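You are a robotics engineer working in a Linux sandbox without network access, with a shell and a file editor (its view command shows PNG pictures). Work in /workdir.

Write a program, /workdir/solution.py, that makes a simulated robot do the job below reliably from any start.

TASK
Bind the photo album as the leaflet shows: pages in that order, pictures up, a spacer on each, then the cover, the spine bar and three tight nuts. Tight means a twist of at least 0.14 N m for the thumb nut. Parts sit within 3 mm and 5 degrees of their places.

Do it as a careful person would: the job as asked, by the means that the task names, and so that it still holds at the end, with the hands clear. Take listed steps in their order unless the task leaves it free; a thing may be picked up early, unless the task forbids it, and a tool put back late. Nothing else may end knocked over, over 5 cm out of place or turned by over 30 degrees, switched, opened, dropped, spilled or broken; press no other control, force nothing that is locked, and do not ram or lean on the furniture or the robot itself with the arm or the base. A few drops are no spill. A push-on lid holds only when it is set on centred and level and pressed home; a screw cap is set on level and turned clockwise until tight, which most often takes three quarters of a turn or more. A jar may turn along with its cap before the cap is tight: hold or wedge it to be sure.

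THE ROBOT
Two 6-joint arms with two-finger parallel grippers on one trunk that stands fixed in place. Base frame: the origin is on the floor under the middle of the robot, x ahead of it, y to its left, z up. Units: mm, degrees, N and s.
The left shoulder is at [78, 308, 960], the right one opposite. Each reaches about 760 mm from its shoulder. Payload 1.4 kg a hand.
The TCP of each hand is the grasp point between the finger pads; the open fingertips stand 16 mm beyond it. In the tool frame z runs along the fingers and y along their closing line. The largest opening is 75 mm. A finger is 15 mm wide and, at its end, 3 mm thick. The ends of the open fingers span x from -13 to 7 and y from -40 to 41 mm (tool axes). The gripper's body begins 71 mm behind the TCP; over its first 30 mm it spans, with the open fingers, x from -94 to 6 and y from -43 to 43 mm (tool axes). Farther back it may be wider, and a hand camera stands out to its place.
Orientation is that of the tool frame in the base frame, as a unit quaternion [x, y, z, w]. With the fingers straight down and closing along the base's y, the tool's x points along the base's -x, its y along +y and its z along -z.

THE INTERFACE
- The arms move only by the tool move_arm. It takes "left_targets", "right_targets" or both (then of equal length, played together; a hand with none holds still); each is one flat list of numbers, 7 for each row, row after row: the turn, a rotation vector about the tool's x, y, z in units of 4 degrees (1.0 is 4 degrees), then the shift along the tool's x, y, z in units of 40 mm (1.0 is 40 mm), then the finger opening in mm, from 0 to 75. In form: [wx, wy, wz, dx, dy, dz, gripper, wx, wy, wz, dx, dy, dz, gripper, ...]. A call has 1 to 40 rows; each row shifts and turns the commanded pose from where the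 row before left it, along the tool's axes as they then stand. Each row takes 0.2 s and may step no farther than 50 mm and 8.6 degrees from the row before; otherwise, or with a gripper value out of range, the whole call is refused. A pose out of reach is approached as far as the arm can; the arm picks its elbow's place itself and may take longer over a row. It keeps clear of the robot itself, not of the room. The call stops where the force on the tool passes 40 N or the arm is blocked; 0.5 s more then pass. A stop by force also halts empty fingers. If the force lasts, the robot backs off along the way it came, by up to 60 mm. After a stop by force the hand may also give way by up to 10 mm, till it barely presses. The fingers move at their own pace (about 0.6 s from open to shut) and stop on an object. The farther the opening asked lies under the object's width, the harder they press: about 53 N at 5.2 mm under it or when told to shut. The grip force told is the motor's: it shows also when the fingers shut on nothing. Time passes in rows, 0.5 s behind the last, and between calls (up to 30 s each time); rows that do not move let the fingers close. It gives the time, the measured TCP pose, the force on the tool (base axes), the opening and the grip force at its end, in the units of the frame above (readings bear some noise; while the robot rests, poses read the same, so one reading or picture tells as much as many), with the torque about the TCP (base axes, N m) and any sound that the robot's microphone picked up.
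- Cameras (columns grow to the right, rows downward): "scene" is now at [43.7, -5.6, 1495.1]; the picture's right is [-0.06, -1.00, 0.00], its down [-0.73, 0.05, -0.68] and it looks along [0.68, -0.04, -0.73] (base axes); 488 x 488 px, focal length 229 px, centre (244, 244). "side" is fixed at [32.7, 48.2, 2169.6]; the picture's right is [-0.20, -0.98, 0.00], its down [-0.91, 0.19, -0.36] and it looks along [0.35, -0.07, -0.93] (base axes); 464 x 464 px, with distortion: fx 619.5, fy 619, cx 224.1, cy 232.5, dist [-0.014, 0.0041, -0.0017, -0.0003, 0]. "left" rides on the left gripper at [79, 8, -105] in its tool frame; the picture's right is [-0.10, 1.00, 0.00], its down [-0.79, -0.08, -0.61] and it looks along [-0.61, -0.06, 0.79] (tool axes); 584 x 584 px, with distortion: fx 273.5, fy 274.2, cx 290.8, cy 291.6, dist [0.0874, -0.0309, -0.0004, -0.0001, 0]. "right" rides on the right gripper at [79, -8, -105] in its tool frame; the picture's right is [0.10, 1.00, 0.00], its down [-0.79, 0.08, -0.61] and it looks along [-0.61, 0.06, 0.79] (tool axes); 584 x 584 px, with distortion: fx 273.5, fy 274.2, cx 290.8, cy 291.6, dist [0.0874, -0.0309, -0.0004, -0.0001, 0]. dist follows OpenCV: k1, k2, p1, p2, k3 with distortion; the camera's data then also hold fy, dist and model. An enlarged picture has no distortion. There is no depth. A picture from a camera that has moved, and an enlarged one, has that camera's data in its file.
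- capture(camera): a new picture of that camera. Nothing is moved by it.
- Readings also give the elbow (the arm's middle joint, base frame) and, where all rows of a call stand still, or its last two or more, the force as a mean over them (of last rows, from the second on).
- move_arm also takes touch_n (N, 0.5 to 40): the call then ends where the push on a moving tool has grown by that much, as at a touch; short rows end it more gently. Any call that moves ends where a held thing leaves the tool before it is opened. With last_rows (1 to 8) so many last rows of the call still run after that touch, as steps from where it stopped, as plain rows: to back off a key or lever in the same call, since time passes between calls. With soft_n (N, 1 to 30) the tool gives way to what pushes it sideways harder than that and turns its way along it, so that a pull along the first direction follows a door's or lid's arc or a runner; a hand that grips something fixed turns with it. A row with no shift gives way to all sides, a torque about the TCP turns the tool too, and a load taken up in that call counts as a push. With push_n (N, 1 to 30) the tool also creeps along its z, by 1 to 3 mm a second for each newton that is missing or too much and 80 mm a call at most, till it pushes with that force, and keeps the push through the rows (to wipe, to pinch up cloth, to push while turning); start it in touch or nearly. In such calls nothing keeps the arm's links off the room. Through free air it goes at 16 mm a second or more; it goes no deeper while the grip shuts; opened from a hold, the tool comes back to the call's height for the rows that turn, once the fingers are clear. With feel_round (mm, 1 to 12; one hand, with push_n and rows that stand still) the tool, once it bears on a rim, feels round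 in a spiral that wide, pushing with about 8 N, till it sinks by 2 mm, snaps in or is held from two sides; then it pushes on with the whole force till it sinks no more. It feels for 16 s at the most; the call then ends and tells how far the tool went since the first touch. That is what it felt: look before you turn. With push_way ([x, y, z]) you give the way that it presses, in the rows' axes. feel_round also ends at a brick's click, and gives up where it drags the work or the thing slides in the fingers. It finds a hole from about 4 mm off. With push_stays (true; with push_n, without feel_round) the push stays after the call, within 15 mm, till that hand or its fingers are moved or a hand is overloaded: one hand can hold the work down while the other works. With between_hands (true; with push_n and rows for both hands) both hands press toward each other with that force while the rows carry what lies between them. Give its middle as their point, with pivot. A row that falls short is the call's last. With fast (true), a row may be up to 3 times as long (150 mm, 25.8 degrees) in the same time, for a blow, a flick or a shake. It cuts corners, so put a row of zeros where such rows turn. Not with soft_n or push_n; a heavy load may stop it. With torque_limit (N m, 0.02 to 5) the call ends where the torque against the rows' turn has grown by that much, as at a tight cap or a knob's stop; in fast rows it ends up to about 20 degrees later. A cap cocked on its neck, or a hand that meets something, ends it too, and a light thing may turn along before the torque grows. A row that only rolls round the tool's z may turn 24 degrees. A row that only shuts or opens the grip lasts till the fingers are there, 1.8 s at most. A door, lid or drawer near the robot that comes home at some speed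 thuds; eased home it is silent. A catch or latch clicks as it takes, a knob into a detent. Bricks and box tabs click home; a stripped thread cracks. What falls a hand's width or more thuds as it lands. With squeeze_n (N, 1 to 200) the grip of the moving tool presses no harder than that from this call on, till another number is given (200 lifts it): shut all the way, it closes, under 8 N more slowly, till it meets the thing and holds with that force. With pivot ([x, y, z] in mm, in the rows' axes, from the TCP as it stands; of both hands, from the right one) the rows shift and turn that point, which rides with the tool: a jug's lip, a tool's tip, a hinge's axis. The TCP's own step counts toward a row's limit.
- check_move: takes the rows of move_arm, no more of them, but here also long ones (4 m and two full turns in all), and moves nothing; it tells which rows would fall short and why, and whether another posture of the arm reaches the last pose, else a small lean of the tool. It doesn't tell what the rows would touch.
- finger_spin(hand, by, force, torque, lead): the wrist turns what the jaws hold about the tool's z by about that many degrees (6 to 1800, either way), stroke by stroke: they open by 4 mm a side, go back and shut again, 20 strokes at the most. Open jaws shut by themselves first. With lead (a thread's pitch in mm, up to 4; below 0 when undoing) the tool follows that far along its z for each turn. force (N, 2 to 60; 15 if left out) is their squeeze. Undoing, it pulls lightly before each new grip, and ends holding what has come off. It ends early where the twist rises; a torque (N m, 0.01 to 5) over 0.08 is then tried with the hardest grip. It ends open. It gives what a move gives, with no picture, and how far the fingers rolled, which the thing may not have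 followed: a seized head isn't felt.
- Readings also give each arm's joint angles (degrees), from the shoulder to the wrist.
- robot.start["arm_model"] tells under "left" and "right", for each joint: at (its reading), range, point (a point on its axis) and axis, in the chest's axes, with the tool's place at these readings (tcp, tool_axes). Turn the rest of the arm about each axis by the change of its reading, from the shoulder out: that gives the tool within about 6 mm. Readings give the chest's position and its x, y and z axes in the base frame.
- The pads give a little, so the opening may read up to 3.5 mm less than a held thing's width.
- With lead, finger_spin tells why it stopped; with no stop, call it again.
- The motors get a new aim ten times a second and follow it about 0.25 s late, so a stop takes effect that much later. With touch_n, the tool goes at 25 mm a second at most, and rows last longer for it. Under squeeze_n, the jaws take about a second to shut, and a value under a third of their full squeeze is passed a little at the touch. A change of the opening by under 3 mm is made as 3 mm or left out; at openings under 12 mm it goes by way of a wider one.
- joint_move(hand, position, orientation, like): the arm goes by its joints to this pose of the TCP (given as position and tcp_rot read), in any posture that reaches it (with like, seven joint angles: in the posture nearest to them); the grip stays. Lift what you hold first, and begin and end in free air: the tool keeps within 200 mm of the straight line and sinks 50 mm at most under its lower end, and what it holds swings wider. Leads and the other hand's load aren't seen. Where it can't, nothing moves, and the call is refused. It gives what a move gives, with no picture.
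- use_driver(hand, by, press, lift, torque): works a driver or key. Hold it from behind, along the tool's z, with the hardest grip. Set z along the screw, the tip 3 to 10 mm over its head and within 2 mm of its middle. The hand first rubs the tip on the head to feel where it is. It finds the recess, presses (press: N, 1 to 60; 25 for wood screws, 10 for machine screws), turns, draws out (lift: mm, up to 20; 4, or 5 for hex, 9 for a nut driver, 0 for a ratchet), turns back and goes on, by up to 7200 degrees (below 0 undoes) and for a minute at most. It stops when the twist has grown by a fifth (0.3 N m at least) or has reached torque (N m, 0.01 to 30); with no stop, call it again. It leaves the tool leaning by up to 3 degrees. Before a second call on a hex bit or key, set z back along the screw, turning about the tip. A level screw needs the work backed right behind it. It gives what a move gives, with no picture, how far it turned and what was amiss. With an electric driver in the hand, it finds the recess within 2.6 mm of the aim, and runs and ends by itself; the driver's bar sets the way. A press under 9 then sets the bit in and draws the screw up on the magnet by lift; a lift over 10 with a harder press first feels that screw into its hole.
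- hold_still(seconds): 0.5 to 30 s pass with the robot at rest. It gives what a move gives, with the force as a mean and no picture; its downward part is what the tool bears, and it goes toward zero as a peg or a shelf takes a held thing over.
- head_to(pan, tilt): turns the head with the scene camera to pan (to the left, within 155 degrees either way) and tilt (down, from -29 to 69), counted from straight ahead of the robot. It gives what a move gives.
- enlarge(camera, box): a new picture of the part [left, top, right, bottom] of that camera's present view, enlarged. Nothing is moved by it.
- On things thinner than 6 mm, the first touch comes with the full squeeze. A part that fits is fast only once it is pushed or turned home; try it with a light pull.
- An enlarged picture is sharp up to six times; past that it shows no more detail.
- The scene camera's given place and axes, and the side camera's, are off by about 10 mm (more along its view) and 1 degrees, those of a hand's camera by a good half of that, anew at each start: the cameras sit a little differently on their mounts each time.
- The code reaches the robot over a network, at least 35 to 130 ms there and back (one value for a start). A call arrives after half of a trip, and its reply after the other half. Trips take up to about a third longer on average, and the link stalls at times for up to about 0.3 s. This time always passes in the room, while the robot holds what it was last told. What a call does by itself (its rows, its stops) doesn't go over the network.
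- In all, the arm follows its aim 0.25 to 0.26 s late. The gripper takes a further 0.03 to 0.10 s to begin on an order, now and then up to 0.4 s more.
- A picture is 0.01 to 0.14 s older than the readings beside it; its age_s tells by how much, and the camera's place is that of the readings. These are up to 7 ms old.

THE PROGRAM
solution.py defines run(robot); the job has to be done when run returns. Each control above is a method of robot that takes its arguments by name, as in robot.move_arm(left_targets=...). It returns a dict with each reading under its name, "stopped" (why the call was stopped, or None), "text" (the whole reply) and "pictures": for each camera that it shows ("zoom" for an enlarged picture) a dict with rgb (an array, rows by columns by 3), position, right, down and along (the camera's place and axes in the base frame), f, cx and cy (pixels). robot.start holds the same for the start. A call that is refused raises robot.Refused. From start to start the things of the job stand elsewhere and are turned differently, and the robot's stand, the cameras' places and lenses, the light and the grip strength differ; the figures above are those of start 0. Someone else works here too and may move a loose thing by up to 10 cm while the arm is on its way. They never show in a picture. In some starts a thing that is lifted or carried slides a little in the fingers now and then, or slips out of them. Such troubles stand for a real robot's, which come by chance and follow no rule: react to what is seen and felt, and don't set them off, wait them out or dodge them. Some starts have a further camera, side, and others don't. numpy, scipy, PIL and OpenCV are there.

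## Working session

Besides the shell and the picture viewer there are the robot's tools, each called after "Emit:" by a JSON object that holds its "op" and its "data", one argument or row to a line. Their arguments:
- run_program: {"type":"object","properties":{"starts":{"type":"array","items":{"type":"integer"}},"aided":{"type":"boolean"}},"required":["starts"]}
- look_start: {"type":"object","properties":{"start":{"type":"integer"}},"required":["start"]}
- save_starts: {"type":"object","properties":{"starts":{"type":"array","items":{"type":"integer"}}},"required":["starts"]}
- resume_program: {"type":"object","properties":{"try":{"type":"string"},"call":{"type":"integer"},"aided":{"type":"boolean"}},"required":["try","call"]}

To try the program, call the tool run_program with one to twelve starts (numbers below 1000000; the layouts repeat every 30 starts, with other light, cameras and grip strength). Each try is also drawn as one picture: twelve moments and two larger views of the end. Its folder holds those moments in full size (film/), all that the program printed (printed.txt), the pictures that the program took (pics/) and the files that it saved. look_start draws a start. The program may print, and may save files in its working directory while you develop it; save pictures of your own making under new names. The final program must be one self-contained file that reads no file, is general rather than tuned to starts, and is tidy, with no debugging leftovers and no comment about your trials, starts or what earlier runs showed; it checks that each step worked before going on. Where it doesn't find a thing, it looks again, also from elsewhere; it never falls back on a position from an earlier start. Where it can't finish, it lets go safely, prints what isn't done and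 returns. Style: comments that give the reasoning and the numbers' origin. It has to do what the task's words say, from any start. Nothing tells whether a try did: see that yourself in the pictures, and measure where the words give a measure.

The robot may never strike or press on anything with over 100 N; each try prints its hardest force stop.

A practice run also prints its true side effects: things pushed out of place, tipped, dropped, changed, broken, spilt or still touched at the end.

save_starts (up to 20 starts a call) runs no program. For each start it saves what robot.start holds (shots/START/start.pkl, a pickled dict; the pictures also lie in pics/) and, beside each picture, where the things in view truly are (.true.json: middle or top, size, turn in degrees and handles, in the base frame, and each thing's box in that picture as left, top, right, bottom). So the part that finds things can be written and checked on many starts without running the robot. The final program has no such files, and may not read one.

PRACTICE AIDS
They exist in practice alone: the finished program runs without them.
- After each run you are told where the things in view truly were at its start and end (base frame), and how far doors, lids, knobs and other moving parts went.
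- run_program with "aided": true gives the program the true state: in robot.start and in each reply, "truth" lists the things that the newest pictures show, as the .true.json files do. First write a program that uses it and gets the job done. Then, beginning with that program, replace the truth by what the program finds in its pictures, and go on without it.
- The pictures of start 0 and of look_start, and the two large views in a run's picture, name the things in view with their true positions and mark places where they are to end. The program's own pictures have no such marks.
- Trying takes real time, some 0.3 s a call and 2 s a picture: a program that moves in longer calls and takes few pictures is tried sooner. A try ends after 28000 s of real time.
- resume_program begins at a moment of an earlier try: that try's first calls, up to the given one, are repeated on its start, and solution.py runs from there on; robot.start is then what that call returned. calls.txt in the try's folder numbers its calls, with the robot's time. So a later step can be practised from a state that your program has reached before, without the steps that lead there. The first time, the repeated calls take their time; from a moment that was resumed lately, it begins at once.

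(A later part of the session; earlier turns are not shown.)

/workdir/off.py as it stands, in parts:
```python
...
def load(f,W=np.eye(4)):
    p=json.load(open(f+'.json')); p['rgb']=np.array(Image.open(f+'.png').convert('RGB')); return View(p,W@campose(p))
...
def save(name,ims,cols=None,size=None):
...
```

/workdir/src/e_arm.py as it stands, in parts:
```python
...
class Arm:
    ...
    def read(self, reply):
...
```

```bash
cd /workdir; cat src/x_base.py src/dev.py src/x1.py off.py t.py
```

```text
import numpy as np, cv2
from scipy.spatial.transform import Rotation as Rot
from scipy.optimize import least_squares

def unit(v):
    v = np.asarray(v, float)
    return v / np.linalg.norm(v)
def rot(v):
    return Rot.from_rotvec(np.radians(np.asarray(v, float))).as_matrix()
def rotvec(R):
    return np.degrees(Rot.from_matrix(R).as_rotvec())
def pose(R=None, p=(0, 0, 0)):
    T = np.eye(4)
    if R is not None: T[:3, :3] = R
    T[:3, 3] = p
    return T
def inv(T):
    return pose(T[:3, :3].T, -T[:3, :3].T @ T[:3, 3])
def apply(T, X):
    return np.asarray(X, float) @ T[:3, :3].T + T[:3, 3]
def axes(z, y):
    z = unit(z); y = unit(np.asarray(y, float) - z * (z @ y))
    return np.c_[np.cross(y, z), y, z]
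def blend(A, B, s):
    return pose(A[:3, :3] @ rot(s * rotvec(A[:3, :3].T @ B[:3, :3])), A[:3, 3] + s * (B[:3, 3] - A[:3, 3]))
def gap(A, B):
    return np.linalg.norm(A[:3, 3] - B[:3, 3]), np.linalg.norm(rotvec(A[:3, :3].T @ B[:3, :3]))
JOINTS = [0, 1, 3, 4, 5, 6]
class Kin:
    def __init__(s, m, chest):
        s.at = np.array(m['at'])[JOINTS]; s.rng = np.array(m['range'])[JOINTS]
        s.pt = np.array(m['point'])[JOINTS] + chest
        s.ax = np.array([unit(a) for a in np.array(m['axis'])[JOINTS]])
        s.T0 = pose(Rot.from_matrix(np.array(m['tool_axes']).T).as_matrix(), np.array(m['tcp']) + chest)
    def chain(s, q):
        Rs = Rot.from_rotvec(s.ax * np.radians(np.asarray(q) - s.at)[:, None]).as_matrix()
        T = np.eye(4); P = []; A = []
        for i in range(6):
            P.append(apply(T, s.pt[i])); A.append(T[:3, :3] @ s.ax[i])
            T = T @ pose(Rs[i], s.pt[i] - Rs[i] @ s.pt[i])
        return T @ s.T0, np.array(P), np.array(A)
    def fk(s, q): return s.chain(q)[0]
    def ik(s, T, q, margin=0):
        lo = s.rng[:, 0] + margin; hi = s.rng[:, 1] - margin; lo[2] = 16 + 2 * margin
        q = np.clip(np.array(q, float), lo, hi)
        for _ in range(60):
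            F, P, A = s.chain(q)
            e = np.r_[T[:3, 3] - F[:3, 3], 200 * np.radians(rotvec(T[:3, :3] @ F[:3, :3].T))]
            if np.linalg.norm(e) < .02: break
            J = np.c_[np.cross(A, F[:3, 3] - P), 200 * A].T
            d = np.degrees(np.linalg.solve(J.T @ J + 25 * np.eye(6), J.T @ e))
            q = np.clip(q + d * min(1, 20 / (np.abs(d).max() + 1e-9)), lo, hi)
        return q, np.linalg.norm(e)
MOUNT = {'left': pose(np.array([[-0.10, 1.00, 0.00], [-0.79, -0.08, -0.61], [-0.61, -0.06, 0.79]]).T, (79, 8, -105)),
         'right': pose(np.array([[0.10, 1.00, 0.00], [-0.79, 0.08, -0.61], [-0.61, 0.06, 0.79]]).T, (79, -8, -105))}
class Cam:
    def __init__(s, p):
        s.rgb = p.get('rgb'); s.f = p['f']; s.fy = p.get('fy', p['f']); s.c = np.array([p['cx'], p['cy']])
        s.dist = np.asarray(p.get('dist', np.zeros(5)), float)
        s.T = pose(Rot.from_matrix(np.c_[p['right'], p['down'], p['along']]).as_matrix(), p['position'])
    def px(s, X, T=None):
        x = apply(inv(s.T if T is None else T), X); u = x[..., :2] / x[..., 2:]
        r2 = (u ** 2).sum(-1, keepdims=True); k1, k2, p1, p2, k3 = s.dist
        a, b = u[..., :1], u[..., 1:]
        u = u * (1 + k1 * r2 + k2 * r2 ** 2) + np.concatenate([2 * p1 * a * b + p2 * (r2 + 2 * a * a), p1 * (r2 + 2 * b * b) + 2 * p2 * a * b], -1)
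        return u * (s.f, s.fy) + s.c
class Arm:
    def __init__(s, robot, h):
        s.robot = robot; s.h = h
        s.kin = Kin(robot.start['arm_model'][h], np.array([0, 0, 960.]))
        s.read(robot.start); s.cmd = s.T.copy(); s.grip = 75
    def read(s, r):
        h = s.h; s.r = r
        s.T = pose(Rot.from_quat(r[h + '_tcp_rot']).as_matrix(), r[h + '_position'])
        s.q = np.array(r[h + '_joint angles'])[JOINTS]; s.opening = r[h + '_opening']; s.force = np.array(r[h + '_contact_force'])
    def play(s, poses, grip=None, **kw):
        if grip is not None: s.grip = grip
        for k in range(0, len(poses), 40):
            rows = []
            for T in poses[k:k + 40]:
                D = inv(s.cmd) @ T; s.cmd = T
                rows += [*(rotvec(D[:3, :3]) / 4), *(D[:3, 3] / 40), s.grip]
            s.read(s.robot.move_arm(**{s.h + '_targets': [float(x) for x in rows]}, **kw))
            if s.r['stopped']:
                log('STOPPED', s.r['stopped']); s.cmd = s.T.copy(); break
        return s.r
    def line(s, T, step=30, turn=7, **kw):
        d, a = gap(s.cmd, T); n = int(max(d / step, a / turn)) + 1
        return s.play([blend(s.cmd, T, (i + 1) / n) for i in range(n)], **kw)
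    def swing(s, T, q0=None, step=30, turn=7, **kw):
        qa, _ = s.kin.ik(s.cmd, s.q); qb, e = s.kin.ik(T, qa if q0 is None else q0)
        assert e < 1, ('unreachable', T, qb, e)
        n = 1
        while True:
            P = [s.cmd] + [s.kin.fk(qa + (qb - qa) * (i + 1) / n) for i in range(n)]
            g = np.max([gap(a, b) for a, b in zip(P, P[1:])], 0) / (step, turn)
            if g.max() <= 1: break
            n = int(n * g.max()) + 1
        return s.play(P[1:], **kw)
    def show(s, tag):
        log(tag, s.h, s.r['clock'], 'p', s.T[:3, 3], 'err', s.T[:3, 3] - s.cmd[:3, 3], rotvec(s.T[:3, :3] @ s.cmd[:3, :3].T), 'q', s.q, 'F', s.force, 'open', s.opening, s.r[s.h + '_grip_force'])
def snap(robot, cam):
    return Cam(robot.capture(camera=cam)['pictures'][cam])
def zoom(robot, name, cam, X, half):
    n = cam.rgb.shape[0]
    u = np.clip(cam.px(X), half, n - half)
    return Cam(robot.enlarge(camera=name, box=[float(x) for x in (*(u - half), *(u + half))])['pictures']['zoom'])
def station(robot):
    c = [t for t in robot.start['truth'] if 'cover' in t['name']][0]['centre']
    return np.array([c[0] + 70, c[1] + 290, 835.])
import builtins, pickle
np.set_printoptions(precision=2, suppress=True, linewidth=200)
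_LOG = open("log.txt", "w")
def log(*a):
    builtins.print(*a, file=_LOG, flush=True)
def run(robot):
    L, R = Arm(robot, 'left'), Arm(robot, 'right')
    S = station(robot) + (4, 0, -5); log(S)
    D = axes([0, 0, -1], [0, 1, 0])
    A = R
    A.swing(pose(rot([0, -35, 0]) @ D, S + (-100, -30, 100)))
    T0 = A.cmd.copy()
    def at(d): return pose(T0[:3, :3], T0[:3, 3] + d)
    def rep(tag):
        q, _ = A.kin.ik(A.T, A.q); qc, _ = A.kin.ik(A.cmd, q)
        log(tag, 'cmd', A.cmd[:3, 3] - T0[:3, 3], 'got', A.T[:3, 3] - T0[:3, 3], 'dq', qc - q, A.r['clock'])
    rep('start')
    for k in range(5): A.play([A.cmd]); rep('zero')
    for k in range(3): A.play([A.cmd] * 8); rep('zero8')
    for k in range(2): A.read(robot.hold_still(seconds=1)); rep('hold')
    for k in range(8):
        A.play([at((0, 0, 6)), at((0, 0, 6)), at((0, 0, 3)), T0]); rep('down6')
    for k in range(8):
        A.play([at((0, 0, 6))] + [at((0, 0, 6 - .5 * i)) for i in range(13)]); rep('slow6')
    for k in range(12):
        A.play([at((0, 0, -.5 * k))]); rep('creep z')
    for k in range(12):
        A.play([at((0, .5 * k, -5.5))]); rep('creep y')
    for k in range(12):
        A.play([at((.5 * k, 5.5, -5.5))]); rep('creep x')
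    for k in range(8):
        P = [at(np.array([np.cos(i * 2.1), np.sin(i * 2.1), np.cos(i * 3.14)]) * 6 * (1 - i / 12)) for i in range(13)]
        A.play(P); rep('shake')
    for k in range(6):
        A.play([at((0, 0, 6))]); A.play([T0], touch_n=20); rep('touch')
import json, sys, pickle, itertools, time, numpy as np, cv2
from scipy.spatial.transform import Rotation
from scipy.optimize import least_squares
from scipy import ndimage
from typing import NamedTuple
from PIL import Image, ImageDraw
import os
log=print
def dump(*a,**k): pass
for _f in sorted(os.listdir('/workdir/src')):
    if _f[1]=='_' and _f[0] in 'abcdefghij': exec(compile(open('/workdir/src/'+_f).read(),_f,'exec'))
np.set_printoptions(precision=2, suppress=True, linewidth=200)
def campose(p): return pose(Rotation.from_matrix(np.c_[p['right'], p['down'], p['along']]).as_matrix(), p['position'])
def load(f,W=np.eye(4)):
    p=json.load(open(f+'.json')); p['rgb']=np.array(Image.open(f+'.png').convert('RGB')); return View(p,W@campose(p))
def recview(d,W=np.eye(4)):
    return View(dict(rgb=d['rgb'],f=d['f'],fy=d['fy'],cx=d['c'][0],cy=d['c'][1],dist=d['dist']),W@d['T'])
def draw(view,things,s=2,box=None,col=(0,255,0),gain=1.):
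    im=cv2.resize(np.clip(view.rgb*gain,0,255).astype(np.uint8),None,fx=s,fy=s,interpolation=cv2.INTER_CUBIC)
    if things:
        P,D=outline(view,things)
        for u in (view.px(P)+.5)*s-.5: cv2.circle(im,(int(round(u[0]*16)),int(round(u[1]*16))),12,col,-1,cv2.LINE_AA,4)
    if box: im=im[box[1]*s:box[3]*s,box[0]*s:box[2]*s]
    return im
def save(name,ims,cols=None,size=None):
    if not isinstance(ims,list): ims=[ims]
    if size: ims=[cv2.resize(i,None,fx=size/max(i.shape[:2]),fy=size/max(i.shape[:2]),interpolation=cv2.INTER_AREA) for i in ims]
    cols=cols or len(ims); h=max(i.shape[0] for i in ims); w=max(i.shape[1] for i in ims)
    W=np.zeros((h*-(-len(ims)//cols),w*cols,3),np.uint8)
    for k,i in enumerate(ims):
        if i.ndim==2: i=np.dstack([i]*3)
        W[k//cols*h:k//cols*h+i.shape[0],k%cols*w:k%cols*w+i.shape[1]]=i
    Image.fromarray(W).save('/workdir/v/'+name+'.png')
exec(open('off.py').read())
ims=[]
for s in range(10):
    r=pickle.load(open(f'runs/008_start{s}/rec.pkl','rb'))
    sc=recview(r['scene']); tiles=[recview(r[f'tile{i}']) for i in range(3)]; t=time.time()
    pat=flat_pattern(((-130,11.5),(-85.5,85.5)),((-137,20.6),(-94.6,94.6)))
    res=[]
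    for z in (780,):
        res+=search(tiles,pat,z,(200,-500),(750,500),np.arange(-30,31,2.))[:3]
    print(s,round(time.time()-t,2),r['S'][:2],[(round(float(a),2),T[:2,3].round(),round(heading(T))) for a,T in res])
    W=inv(res[0][1]); j=recview(r['jig'],W); carry(tiles,W)
    f=align([j],[(JIG,np.eye(4))],(-60,0,0),doubt(1.2,(12,6,15)),2); carry([j]+tiles,inv(f.move)); print('  jig',round(f.quality,2),j.eye)
    t=time.time()
    res=search(tiles,flat_pattern(((-11,11),(-85,85))),RAILS+3,(-300,100),(150,650),np.arange(-120,-59,2.))
    print('  strips',round(time.time()-t,2),[(round(float(a),2),*T[:2,3].round().astype(int).tolist(),round(heading(T))) for a,T in res[:10]])
    comb=flat_pattern(*[((-85,85),(k*34-2.5,k*34+2.5)) for k in range(-3,4)])
    res=search(tiles,comb,PAGE_TOPS,(-300,-600),(150,-100),np.arange(-30,31,2.))
    print('  rack',round(time.time()-t,2),[(round(float(a),2),*T[:2,3].round().astype(int).tolist(),round(heading(T))) for a,T in res[:6]])
    if s<2:
        im,_=level_map(tiles,PAGE_TOPS,(-300,-600),(150,650),1.5); ims.append(np.clip(np.exp(im)-12,0,255).astype(np.uint8)[::-1,::-1])
save('m',ims,1)
```

View /workdir/start0/pics/000_scene.png

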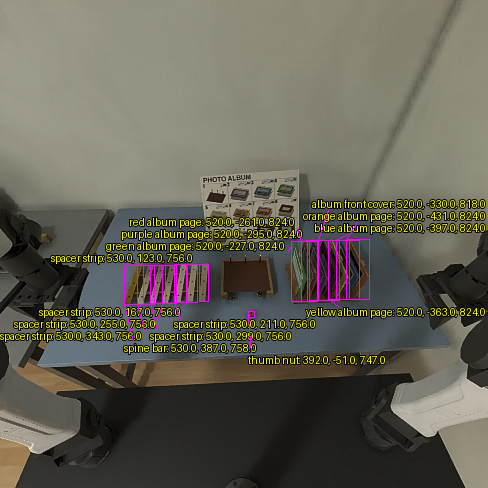

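```bash
cd /workdir; python -c "
exec(open('off.py').read())
r=pickle.load(open('runs/008_start1/rec.pkl','rb'))
save('m',[r[k]['rgb'] for k in ['tile0','tile1','tile2','jig','rack','leaf']],3,520)
print([ (k,r[k]['rgb'].shape) for k in r if k!='S'])
"; cat shots/0/pics/*scene.true.json | head -c 5000
```

```text
{"time_s": 0.0, "things": [{"name": "purple album page", "centre": [520.0, -295.0, 824.0], "size": [153.0, 170.0, 5.0], "yaw": 90.0, "tilt": 91, "foot_top_z": [748.0, 901.0], "box": [309, 240, 328, 300]}, {"name": "spacer strip", "centre": [530.0, 123.0, 756.0], "size": [22.0, 170.0, 3.0], "yaw": -90.0, "tilt": 0, "foot_top_z": [755.0, 758.0], "box": [199, 264, 208, 301]}, {"name": "blue album page", "centre": [520.0, -397.0, 824.0], "size": [153.0, 170.0, 5.0], "yaw": 90.0, "tilt": 91, "foot_top_z": [748.0, 901.0], "box": [336, 240, 359, 299]}, {"name": "spacer strip", "centre": [530.0, 167.0, 756.0], "size": [22.0, 170.0, 3.0], "yaw": -90.0, "tilt": 0, "foot_top_z": [755.0, 758.0], "box": [187, 264, 197, 302]}, {"name": "green album page", "centre": [520.0, -227.0, 824.0], "size": [153.0, 170.0, 5.0], "yaw": 90.0, "tilt": 91, "foot_top_z": [748.0, 901.0], "box": [291, 241, 307, 301]}, {"name": "spacer strip", "centre": [530.0, 211.0, 756.0], "size": [22.0, 170.0, 3.0], "yaw": -90.0, "tilt": 0, "foot_top_z": [755.0, 758.0], "box": [174, 264, 186, 302]}, {"name": "yellow album page", "centre": [520.0, -363.0, 824.0], "size": [153.0, 170.0, 5.0], "yaw": 90.0, "tilt": 91, "foot_top_z": [748.0, 901.0], "box": [328, 240, 349, 299]}, {"name": "spacer strip", "centre": [530.0, 255.0, 756.0], "size": [22.0, 170.0, 3.0], "yaw": -90.0, "tilt": 0, "foot_top_z": [755.0, 758.0], "box": [162, 265, 176, 303]}, {"name": "orange album page", "centre": [520.0, -431.0, 824.0], "size":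 [153.0, 170.0, 5.0], "yaw": 90.0, "tilt": 91, "foot_top_z": [748.0, 901.0], "box": [346, 239, 369, 299]}, {"name": "spacer strip", "centre": [530.0, 299.0, 756.0], "size": [22.0, 170.0, 3.0], "yaw": -90.0, "tilt": 0, "foot_top_z": [755.0, 758.0], "box": [150, 265, 165, 303]}, {"name": "red album page", "centre": [520.0, -261.0, 824.0], "size": [153.0, 170.0, 5.0], "yaw": 90.0, "tilt": 91, "foot_top_z": [748.0, 901.0], "box": [301, 241, 317, 301]}, {"name": "spacer strip", "centre": [530.0, 343.0, 756.0], "size": [22.0, 170.0, 3.0], "yaw": -90.0, "tilt": 0, "foot_top_z": [755.0, 758.0], "box": [137, 265, 154, 304]}, {"name": "album front cover", "centre": [520.0, -330.0, 818.0], "size": [140.0, 170.0, 5.0], "yaw": 90.0, "tilt": 90, "foot_top_z": [748.0, 888.0], "box": [318, 240, 339, 300]}, {"name": "spine bar", "centre": [530.0, 387.0, 758.0], "size": [22.0, 170.0, 6.0], "yaw": -90.0, "tilt": 0, "foot_top_z": [755.0, 761.0], "box": [124, 265, 143, 304]}, {"name": "thumb nut", "centre": [469.0, -88.0, 747.0], "size": [20.0, 20.0, 14.0], "yaw": -44.0, "tilt": 0, "foot_top_z": [740.0, 754.0]}, {"name": "thumb nut", "centre": [392.0, -51.0, 747.0], "size": [20.0, 20.0, 14.0], "yaw": -168.0, "tilt": 0, "foot_top_z": [740.0, 754.0], "box": [248, 311, 254, 317]}]}Traceback (most recent call last):
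  File "<string>", line 5, in <module>
    print([ (k,r[k]['rgb'].shape) for k in r if k!='S'])
               ~~~~^^^^^^^
TypeError: list indices must be integers or slices, not str
```

View /workdir/v/m.png

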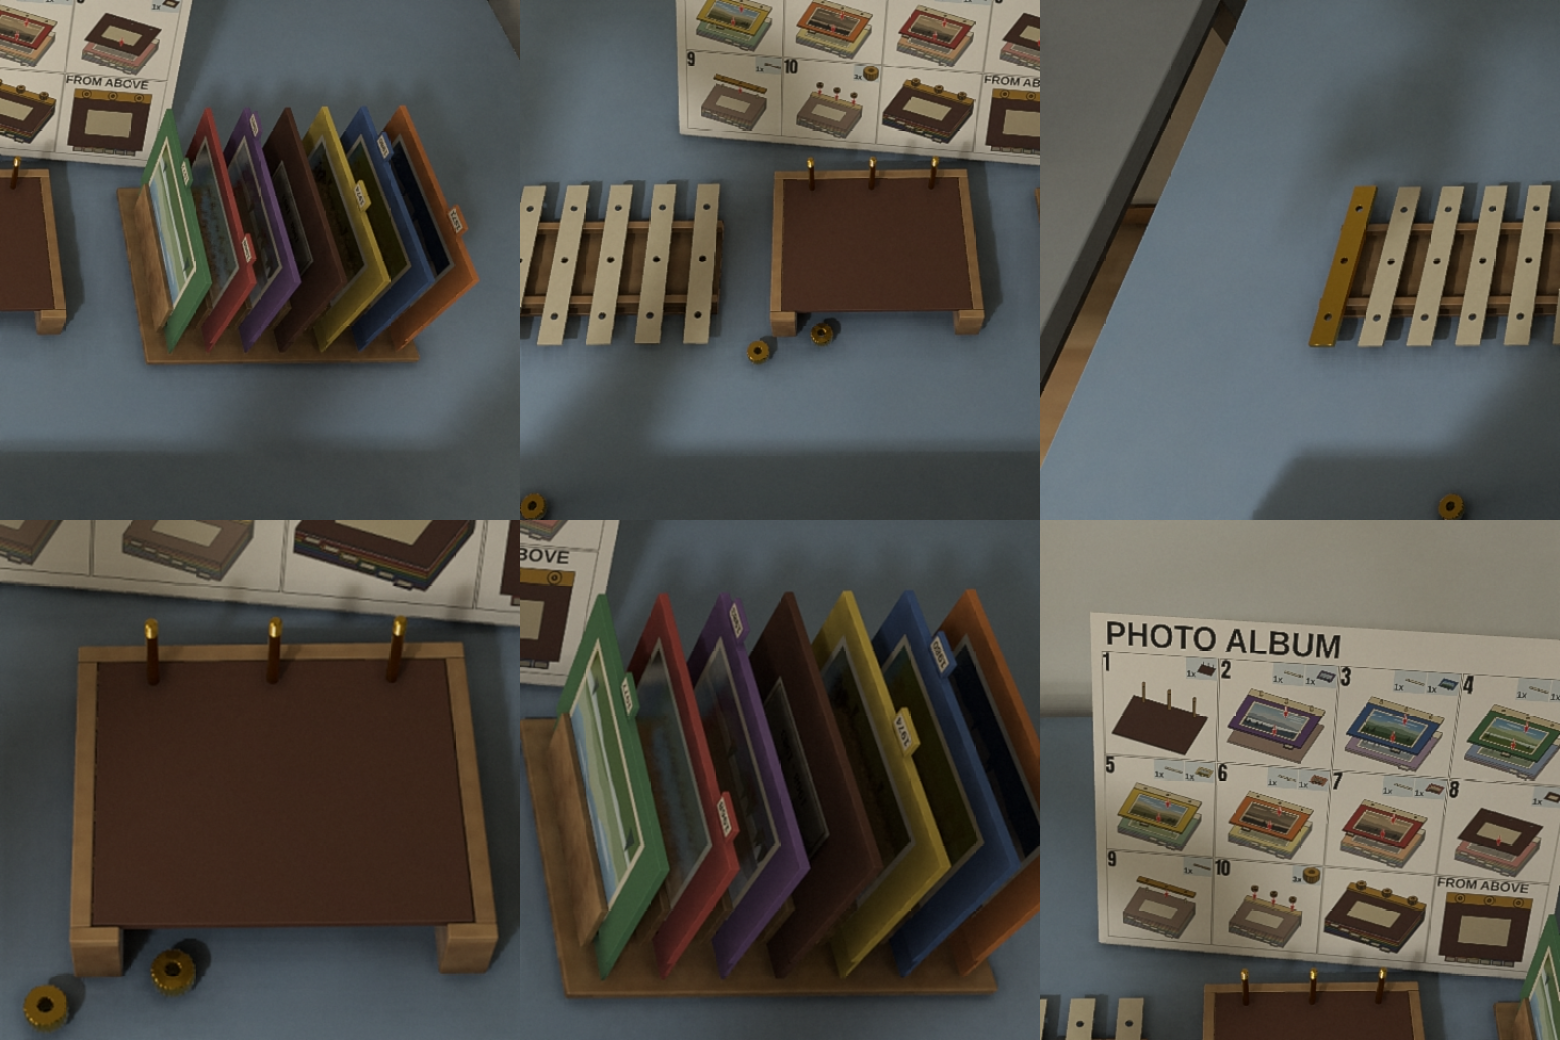

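```bash
cd /workdir; python -c "
exec(open('off.py').read())
r=pickle.load(open('runs/008_start1/rec.pkl','rb'))
for k in r:
    if isinstance(r[k],dict): print(k,r[k]['rgb'].shape,round(r[k]['f']),r[k]['c'].round(),r[k]['T'][:3,3].round(1),r[k]['T'][:3,2])
save('m',[r[k]['rgb'] for k in ['lstrip','lfing','rpage','rfing']],4,400)
"; cat runs/008_start1/calls.txt | cut -c1-150 | head -30; ls runs/008_start1 runs/008_start1/pics
```

```text
1 3.6 s move_arm
2 4.6 s move_arm
3 5.9 s head_to
4 6.0 s capture
5 6.1 s enlarge
6 6.2 s enlarge
7 6.3 s enlarge
8 6.4 s enlarge
9 6.5 s enlarge
10 6.6 s enlarge
11 10.2 s move_arm
12 10.3 s capture
13 10.4 s enlarge
14 13.0 s move_arm
15 13.1 s capture
16 13.2 s enlarge
runs/008_start1:
calls.txt
film
film.png
log.txt
pics
printed.txt
rec.pkl
solution.py

runs/008_start1/pics:
000_left.json
000_left.png
000_right.json
000_right.png
000_scene.json
000_scene.png
000_side.json
000_side.png
005_scene.json
005_scene.png
006_zoom.json
006_zoom.png
007_zoom.json
007_zoom.png
008_zoom.json
008_zoom.png
009_zoom.json
009_zoom.png
010_zoom.json
010_zoom.png
011_zoom.json
011_zoom.png
013_left.json
013_left.png
014_zoom.json
014_zoom.png
017_right.json
017_right.png
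018_zoom.json
018_zoom.pngTraceback (most recent call last):
  File "<string>", line 5, in <module>
    if isinstance(r[k],dict): print(k,r[k]['rgb'].shape,round(r[k]['f']),r[k]['c'].round(),r[k]['T'][:3,3].round(1),r[k]['T'][:3,2])
                                      ~~~~^^^^^^^
KeyError: 'rgb'
```

View /workdir/v/m.png

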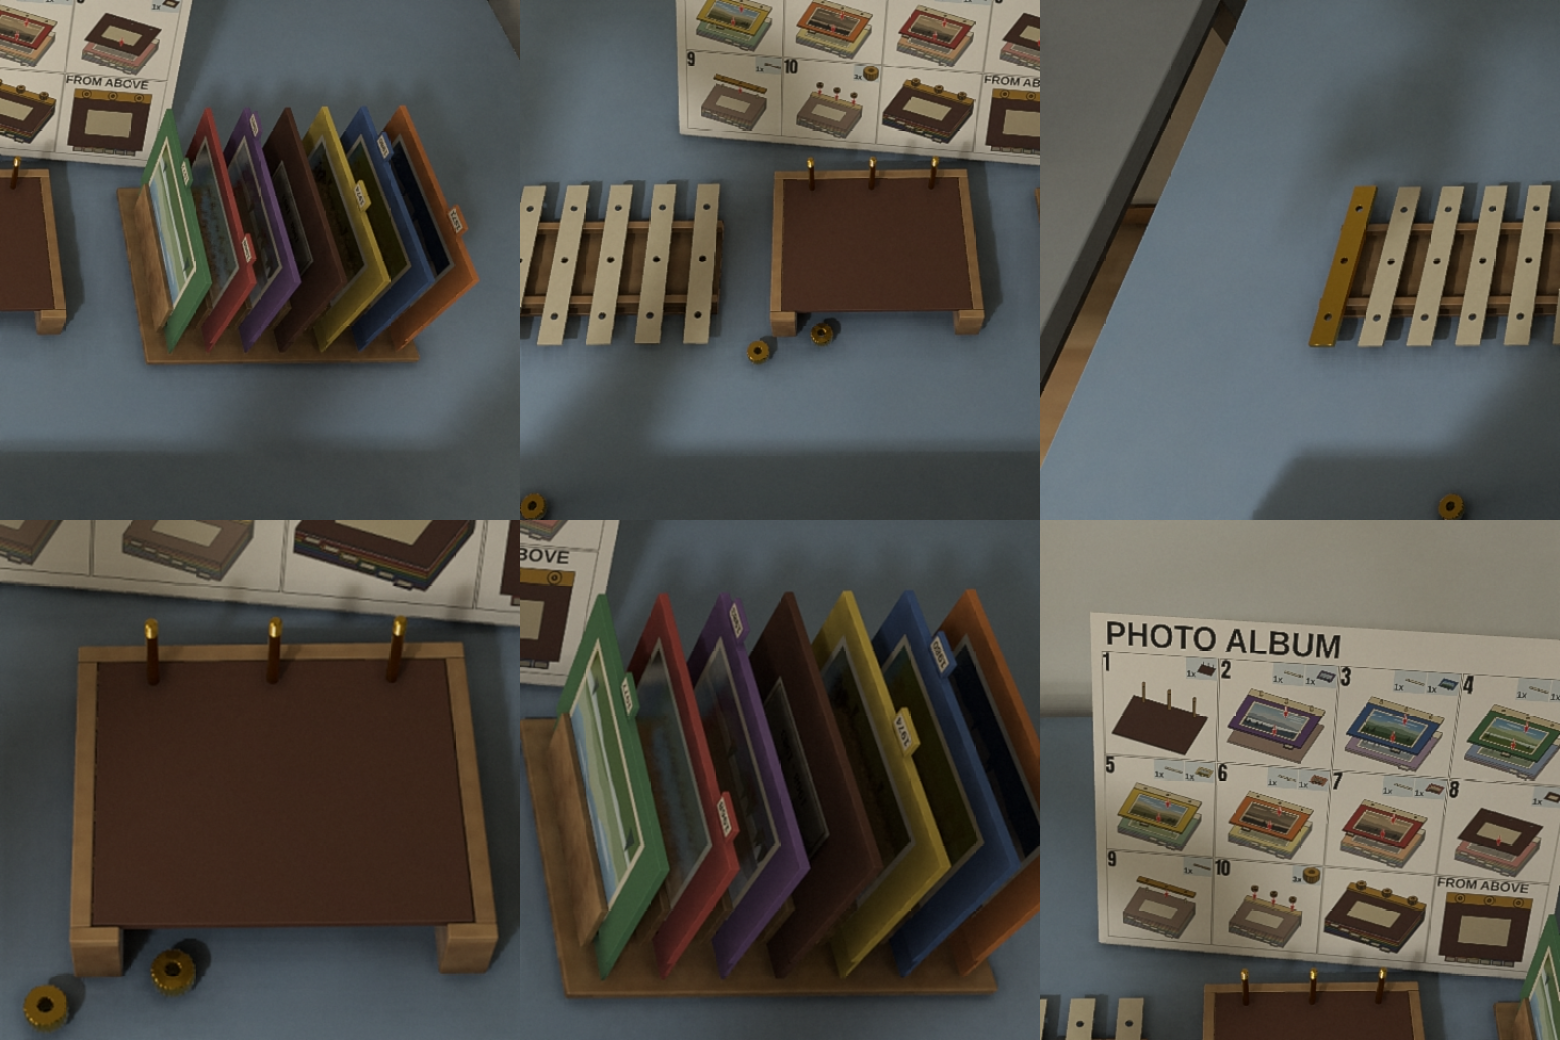

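```bash
cd /workdir; python -c "
exec(open('off.py').read())
r=pickle.load(open('runs/008_start1/rec.pkl','rb'))
for k in r:
    if isinstance(r[k],dict) and 'rgb' in r[k]: print(k,r[k]['rgb'].shape,round(r[k]['f']),r[k]['c'].round(),r[k]['T'][:3,3].round(1),r[k]['T'][:3,2])
save('m',[r[k]['rgb'] for k in ['lstrip','lfing','rpage','rfing']],4,330)
"
```

```text
scene (488, 488, 3) 188 [244. 244.] [  34.8    0.  1483.3] [ 0.57  0.   -0.82]
tile0 (488, 488, 3) 814 [-91. 148.] [  34.8    0.  1483.3] [ 0.57  0.   -0.82]
tile1 (488, 488, 3) 814 [283. 148.] [  34.8    0.  1483.3] [ 0.57  0.   -0.82]
tile2 (488, 488, 3) 814 [657. 148.] [  34.8    0.  1483.3] [ 0.57  0.   -0.82]
jig (488, 488, 3) 1627 [162.  93.] [  34.8    0.  1483.3] [ 0.57  0.   -0.82]
rack (488, 488, 3) 1283 [-316.  142.] [  34.8    0.  1483.3] [ 0.57  0.   -0.82]
leaf (488, 488, 3) 904 [203. 421.] [  34.8    0.  1483.3] [ 0.57  0.   -0.82]
lstrip (584, 584, 3) 274 [291. 292.] [269.9 172.5 882.9] [ 0.95 -0.06 -0.3 ]
lfing (584, 584, 3) 625 [288. 298.] [270.  172.6 883. ] [ 0.95 -0.06 -0.3 ]
rpage (584, 584, 3) 274 [291. 292.] [ 272.6 -302.8 1056. ] [ 0.74  0.06 -0.67]
rfing (584, 584, 3) 625 [297. 296.] [ 272.6 -302.8 1056. ] [ 0.74  0.06 -0.67]
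```

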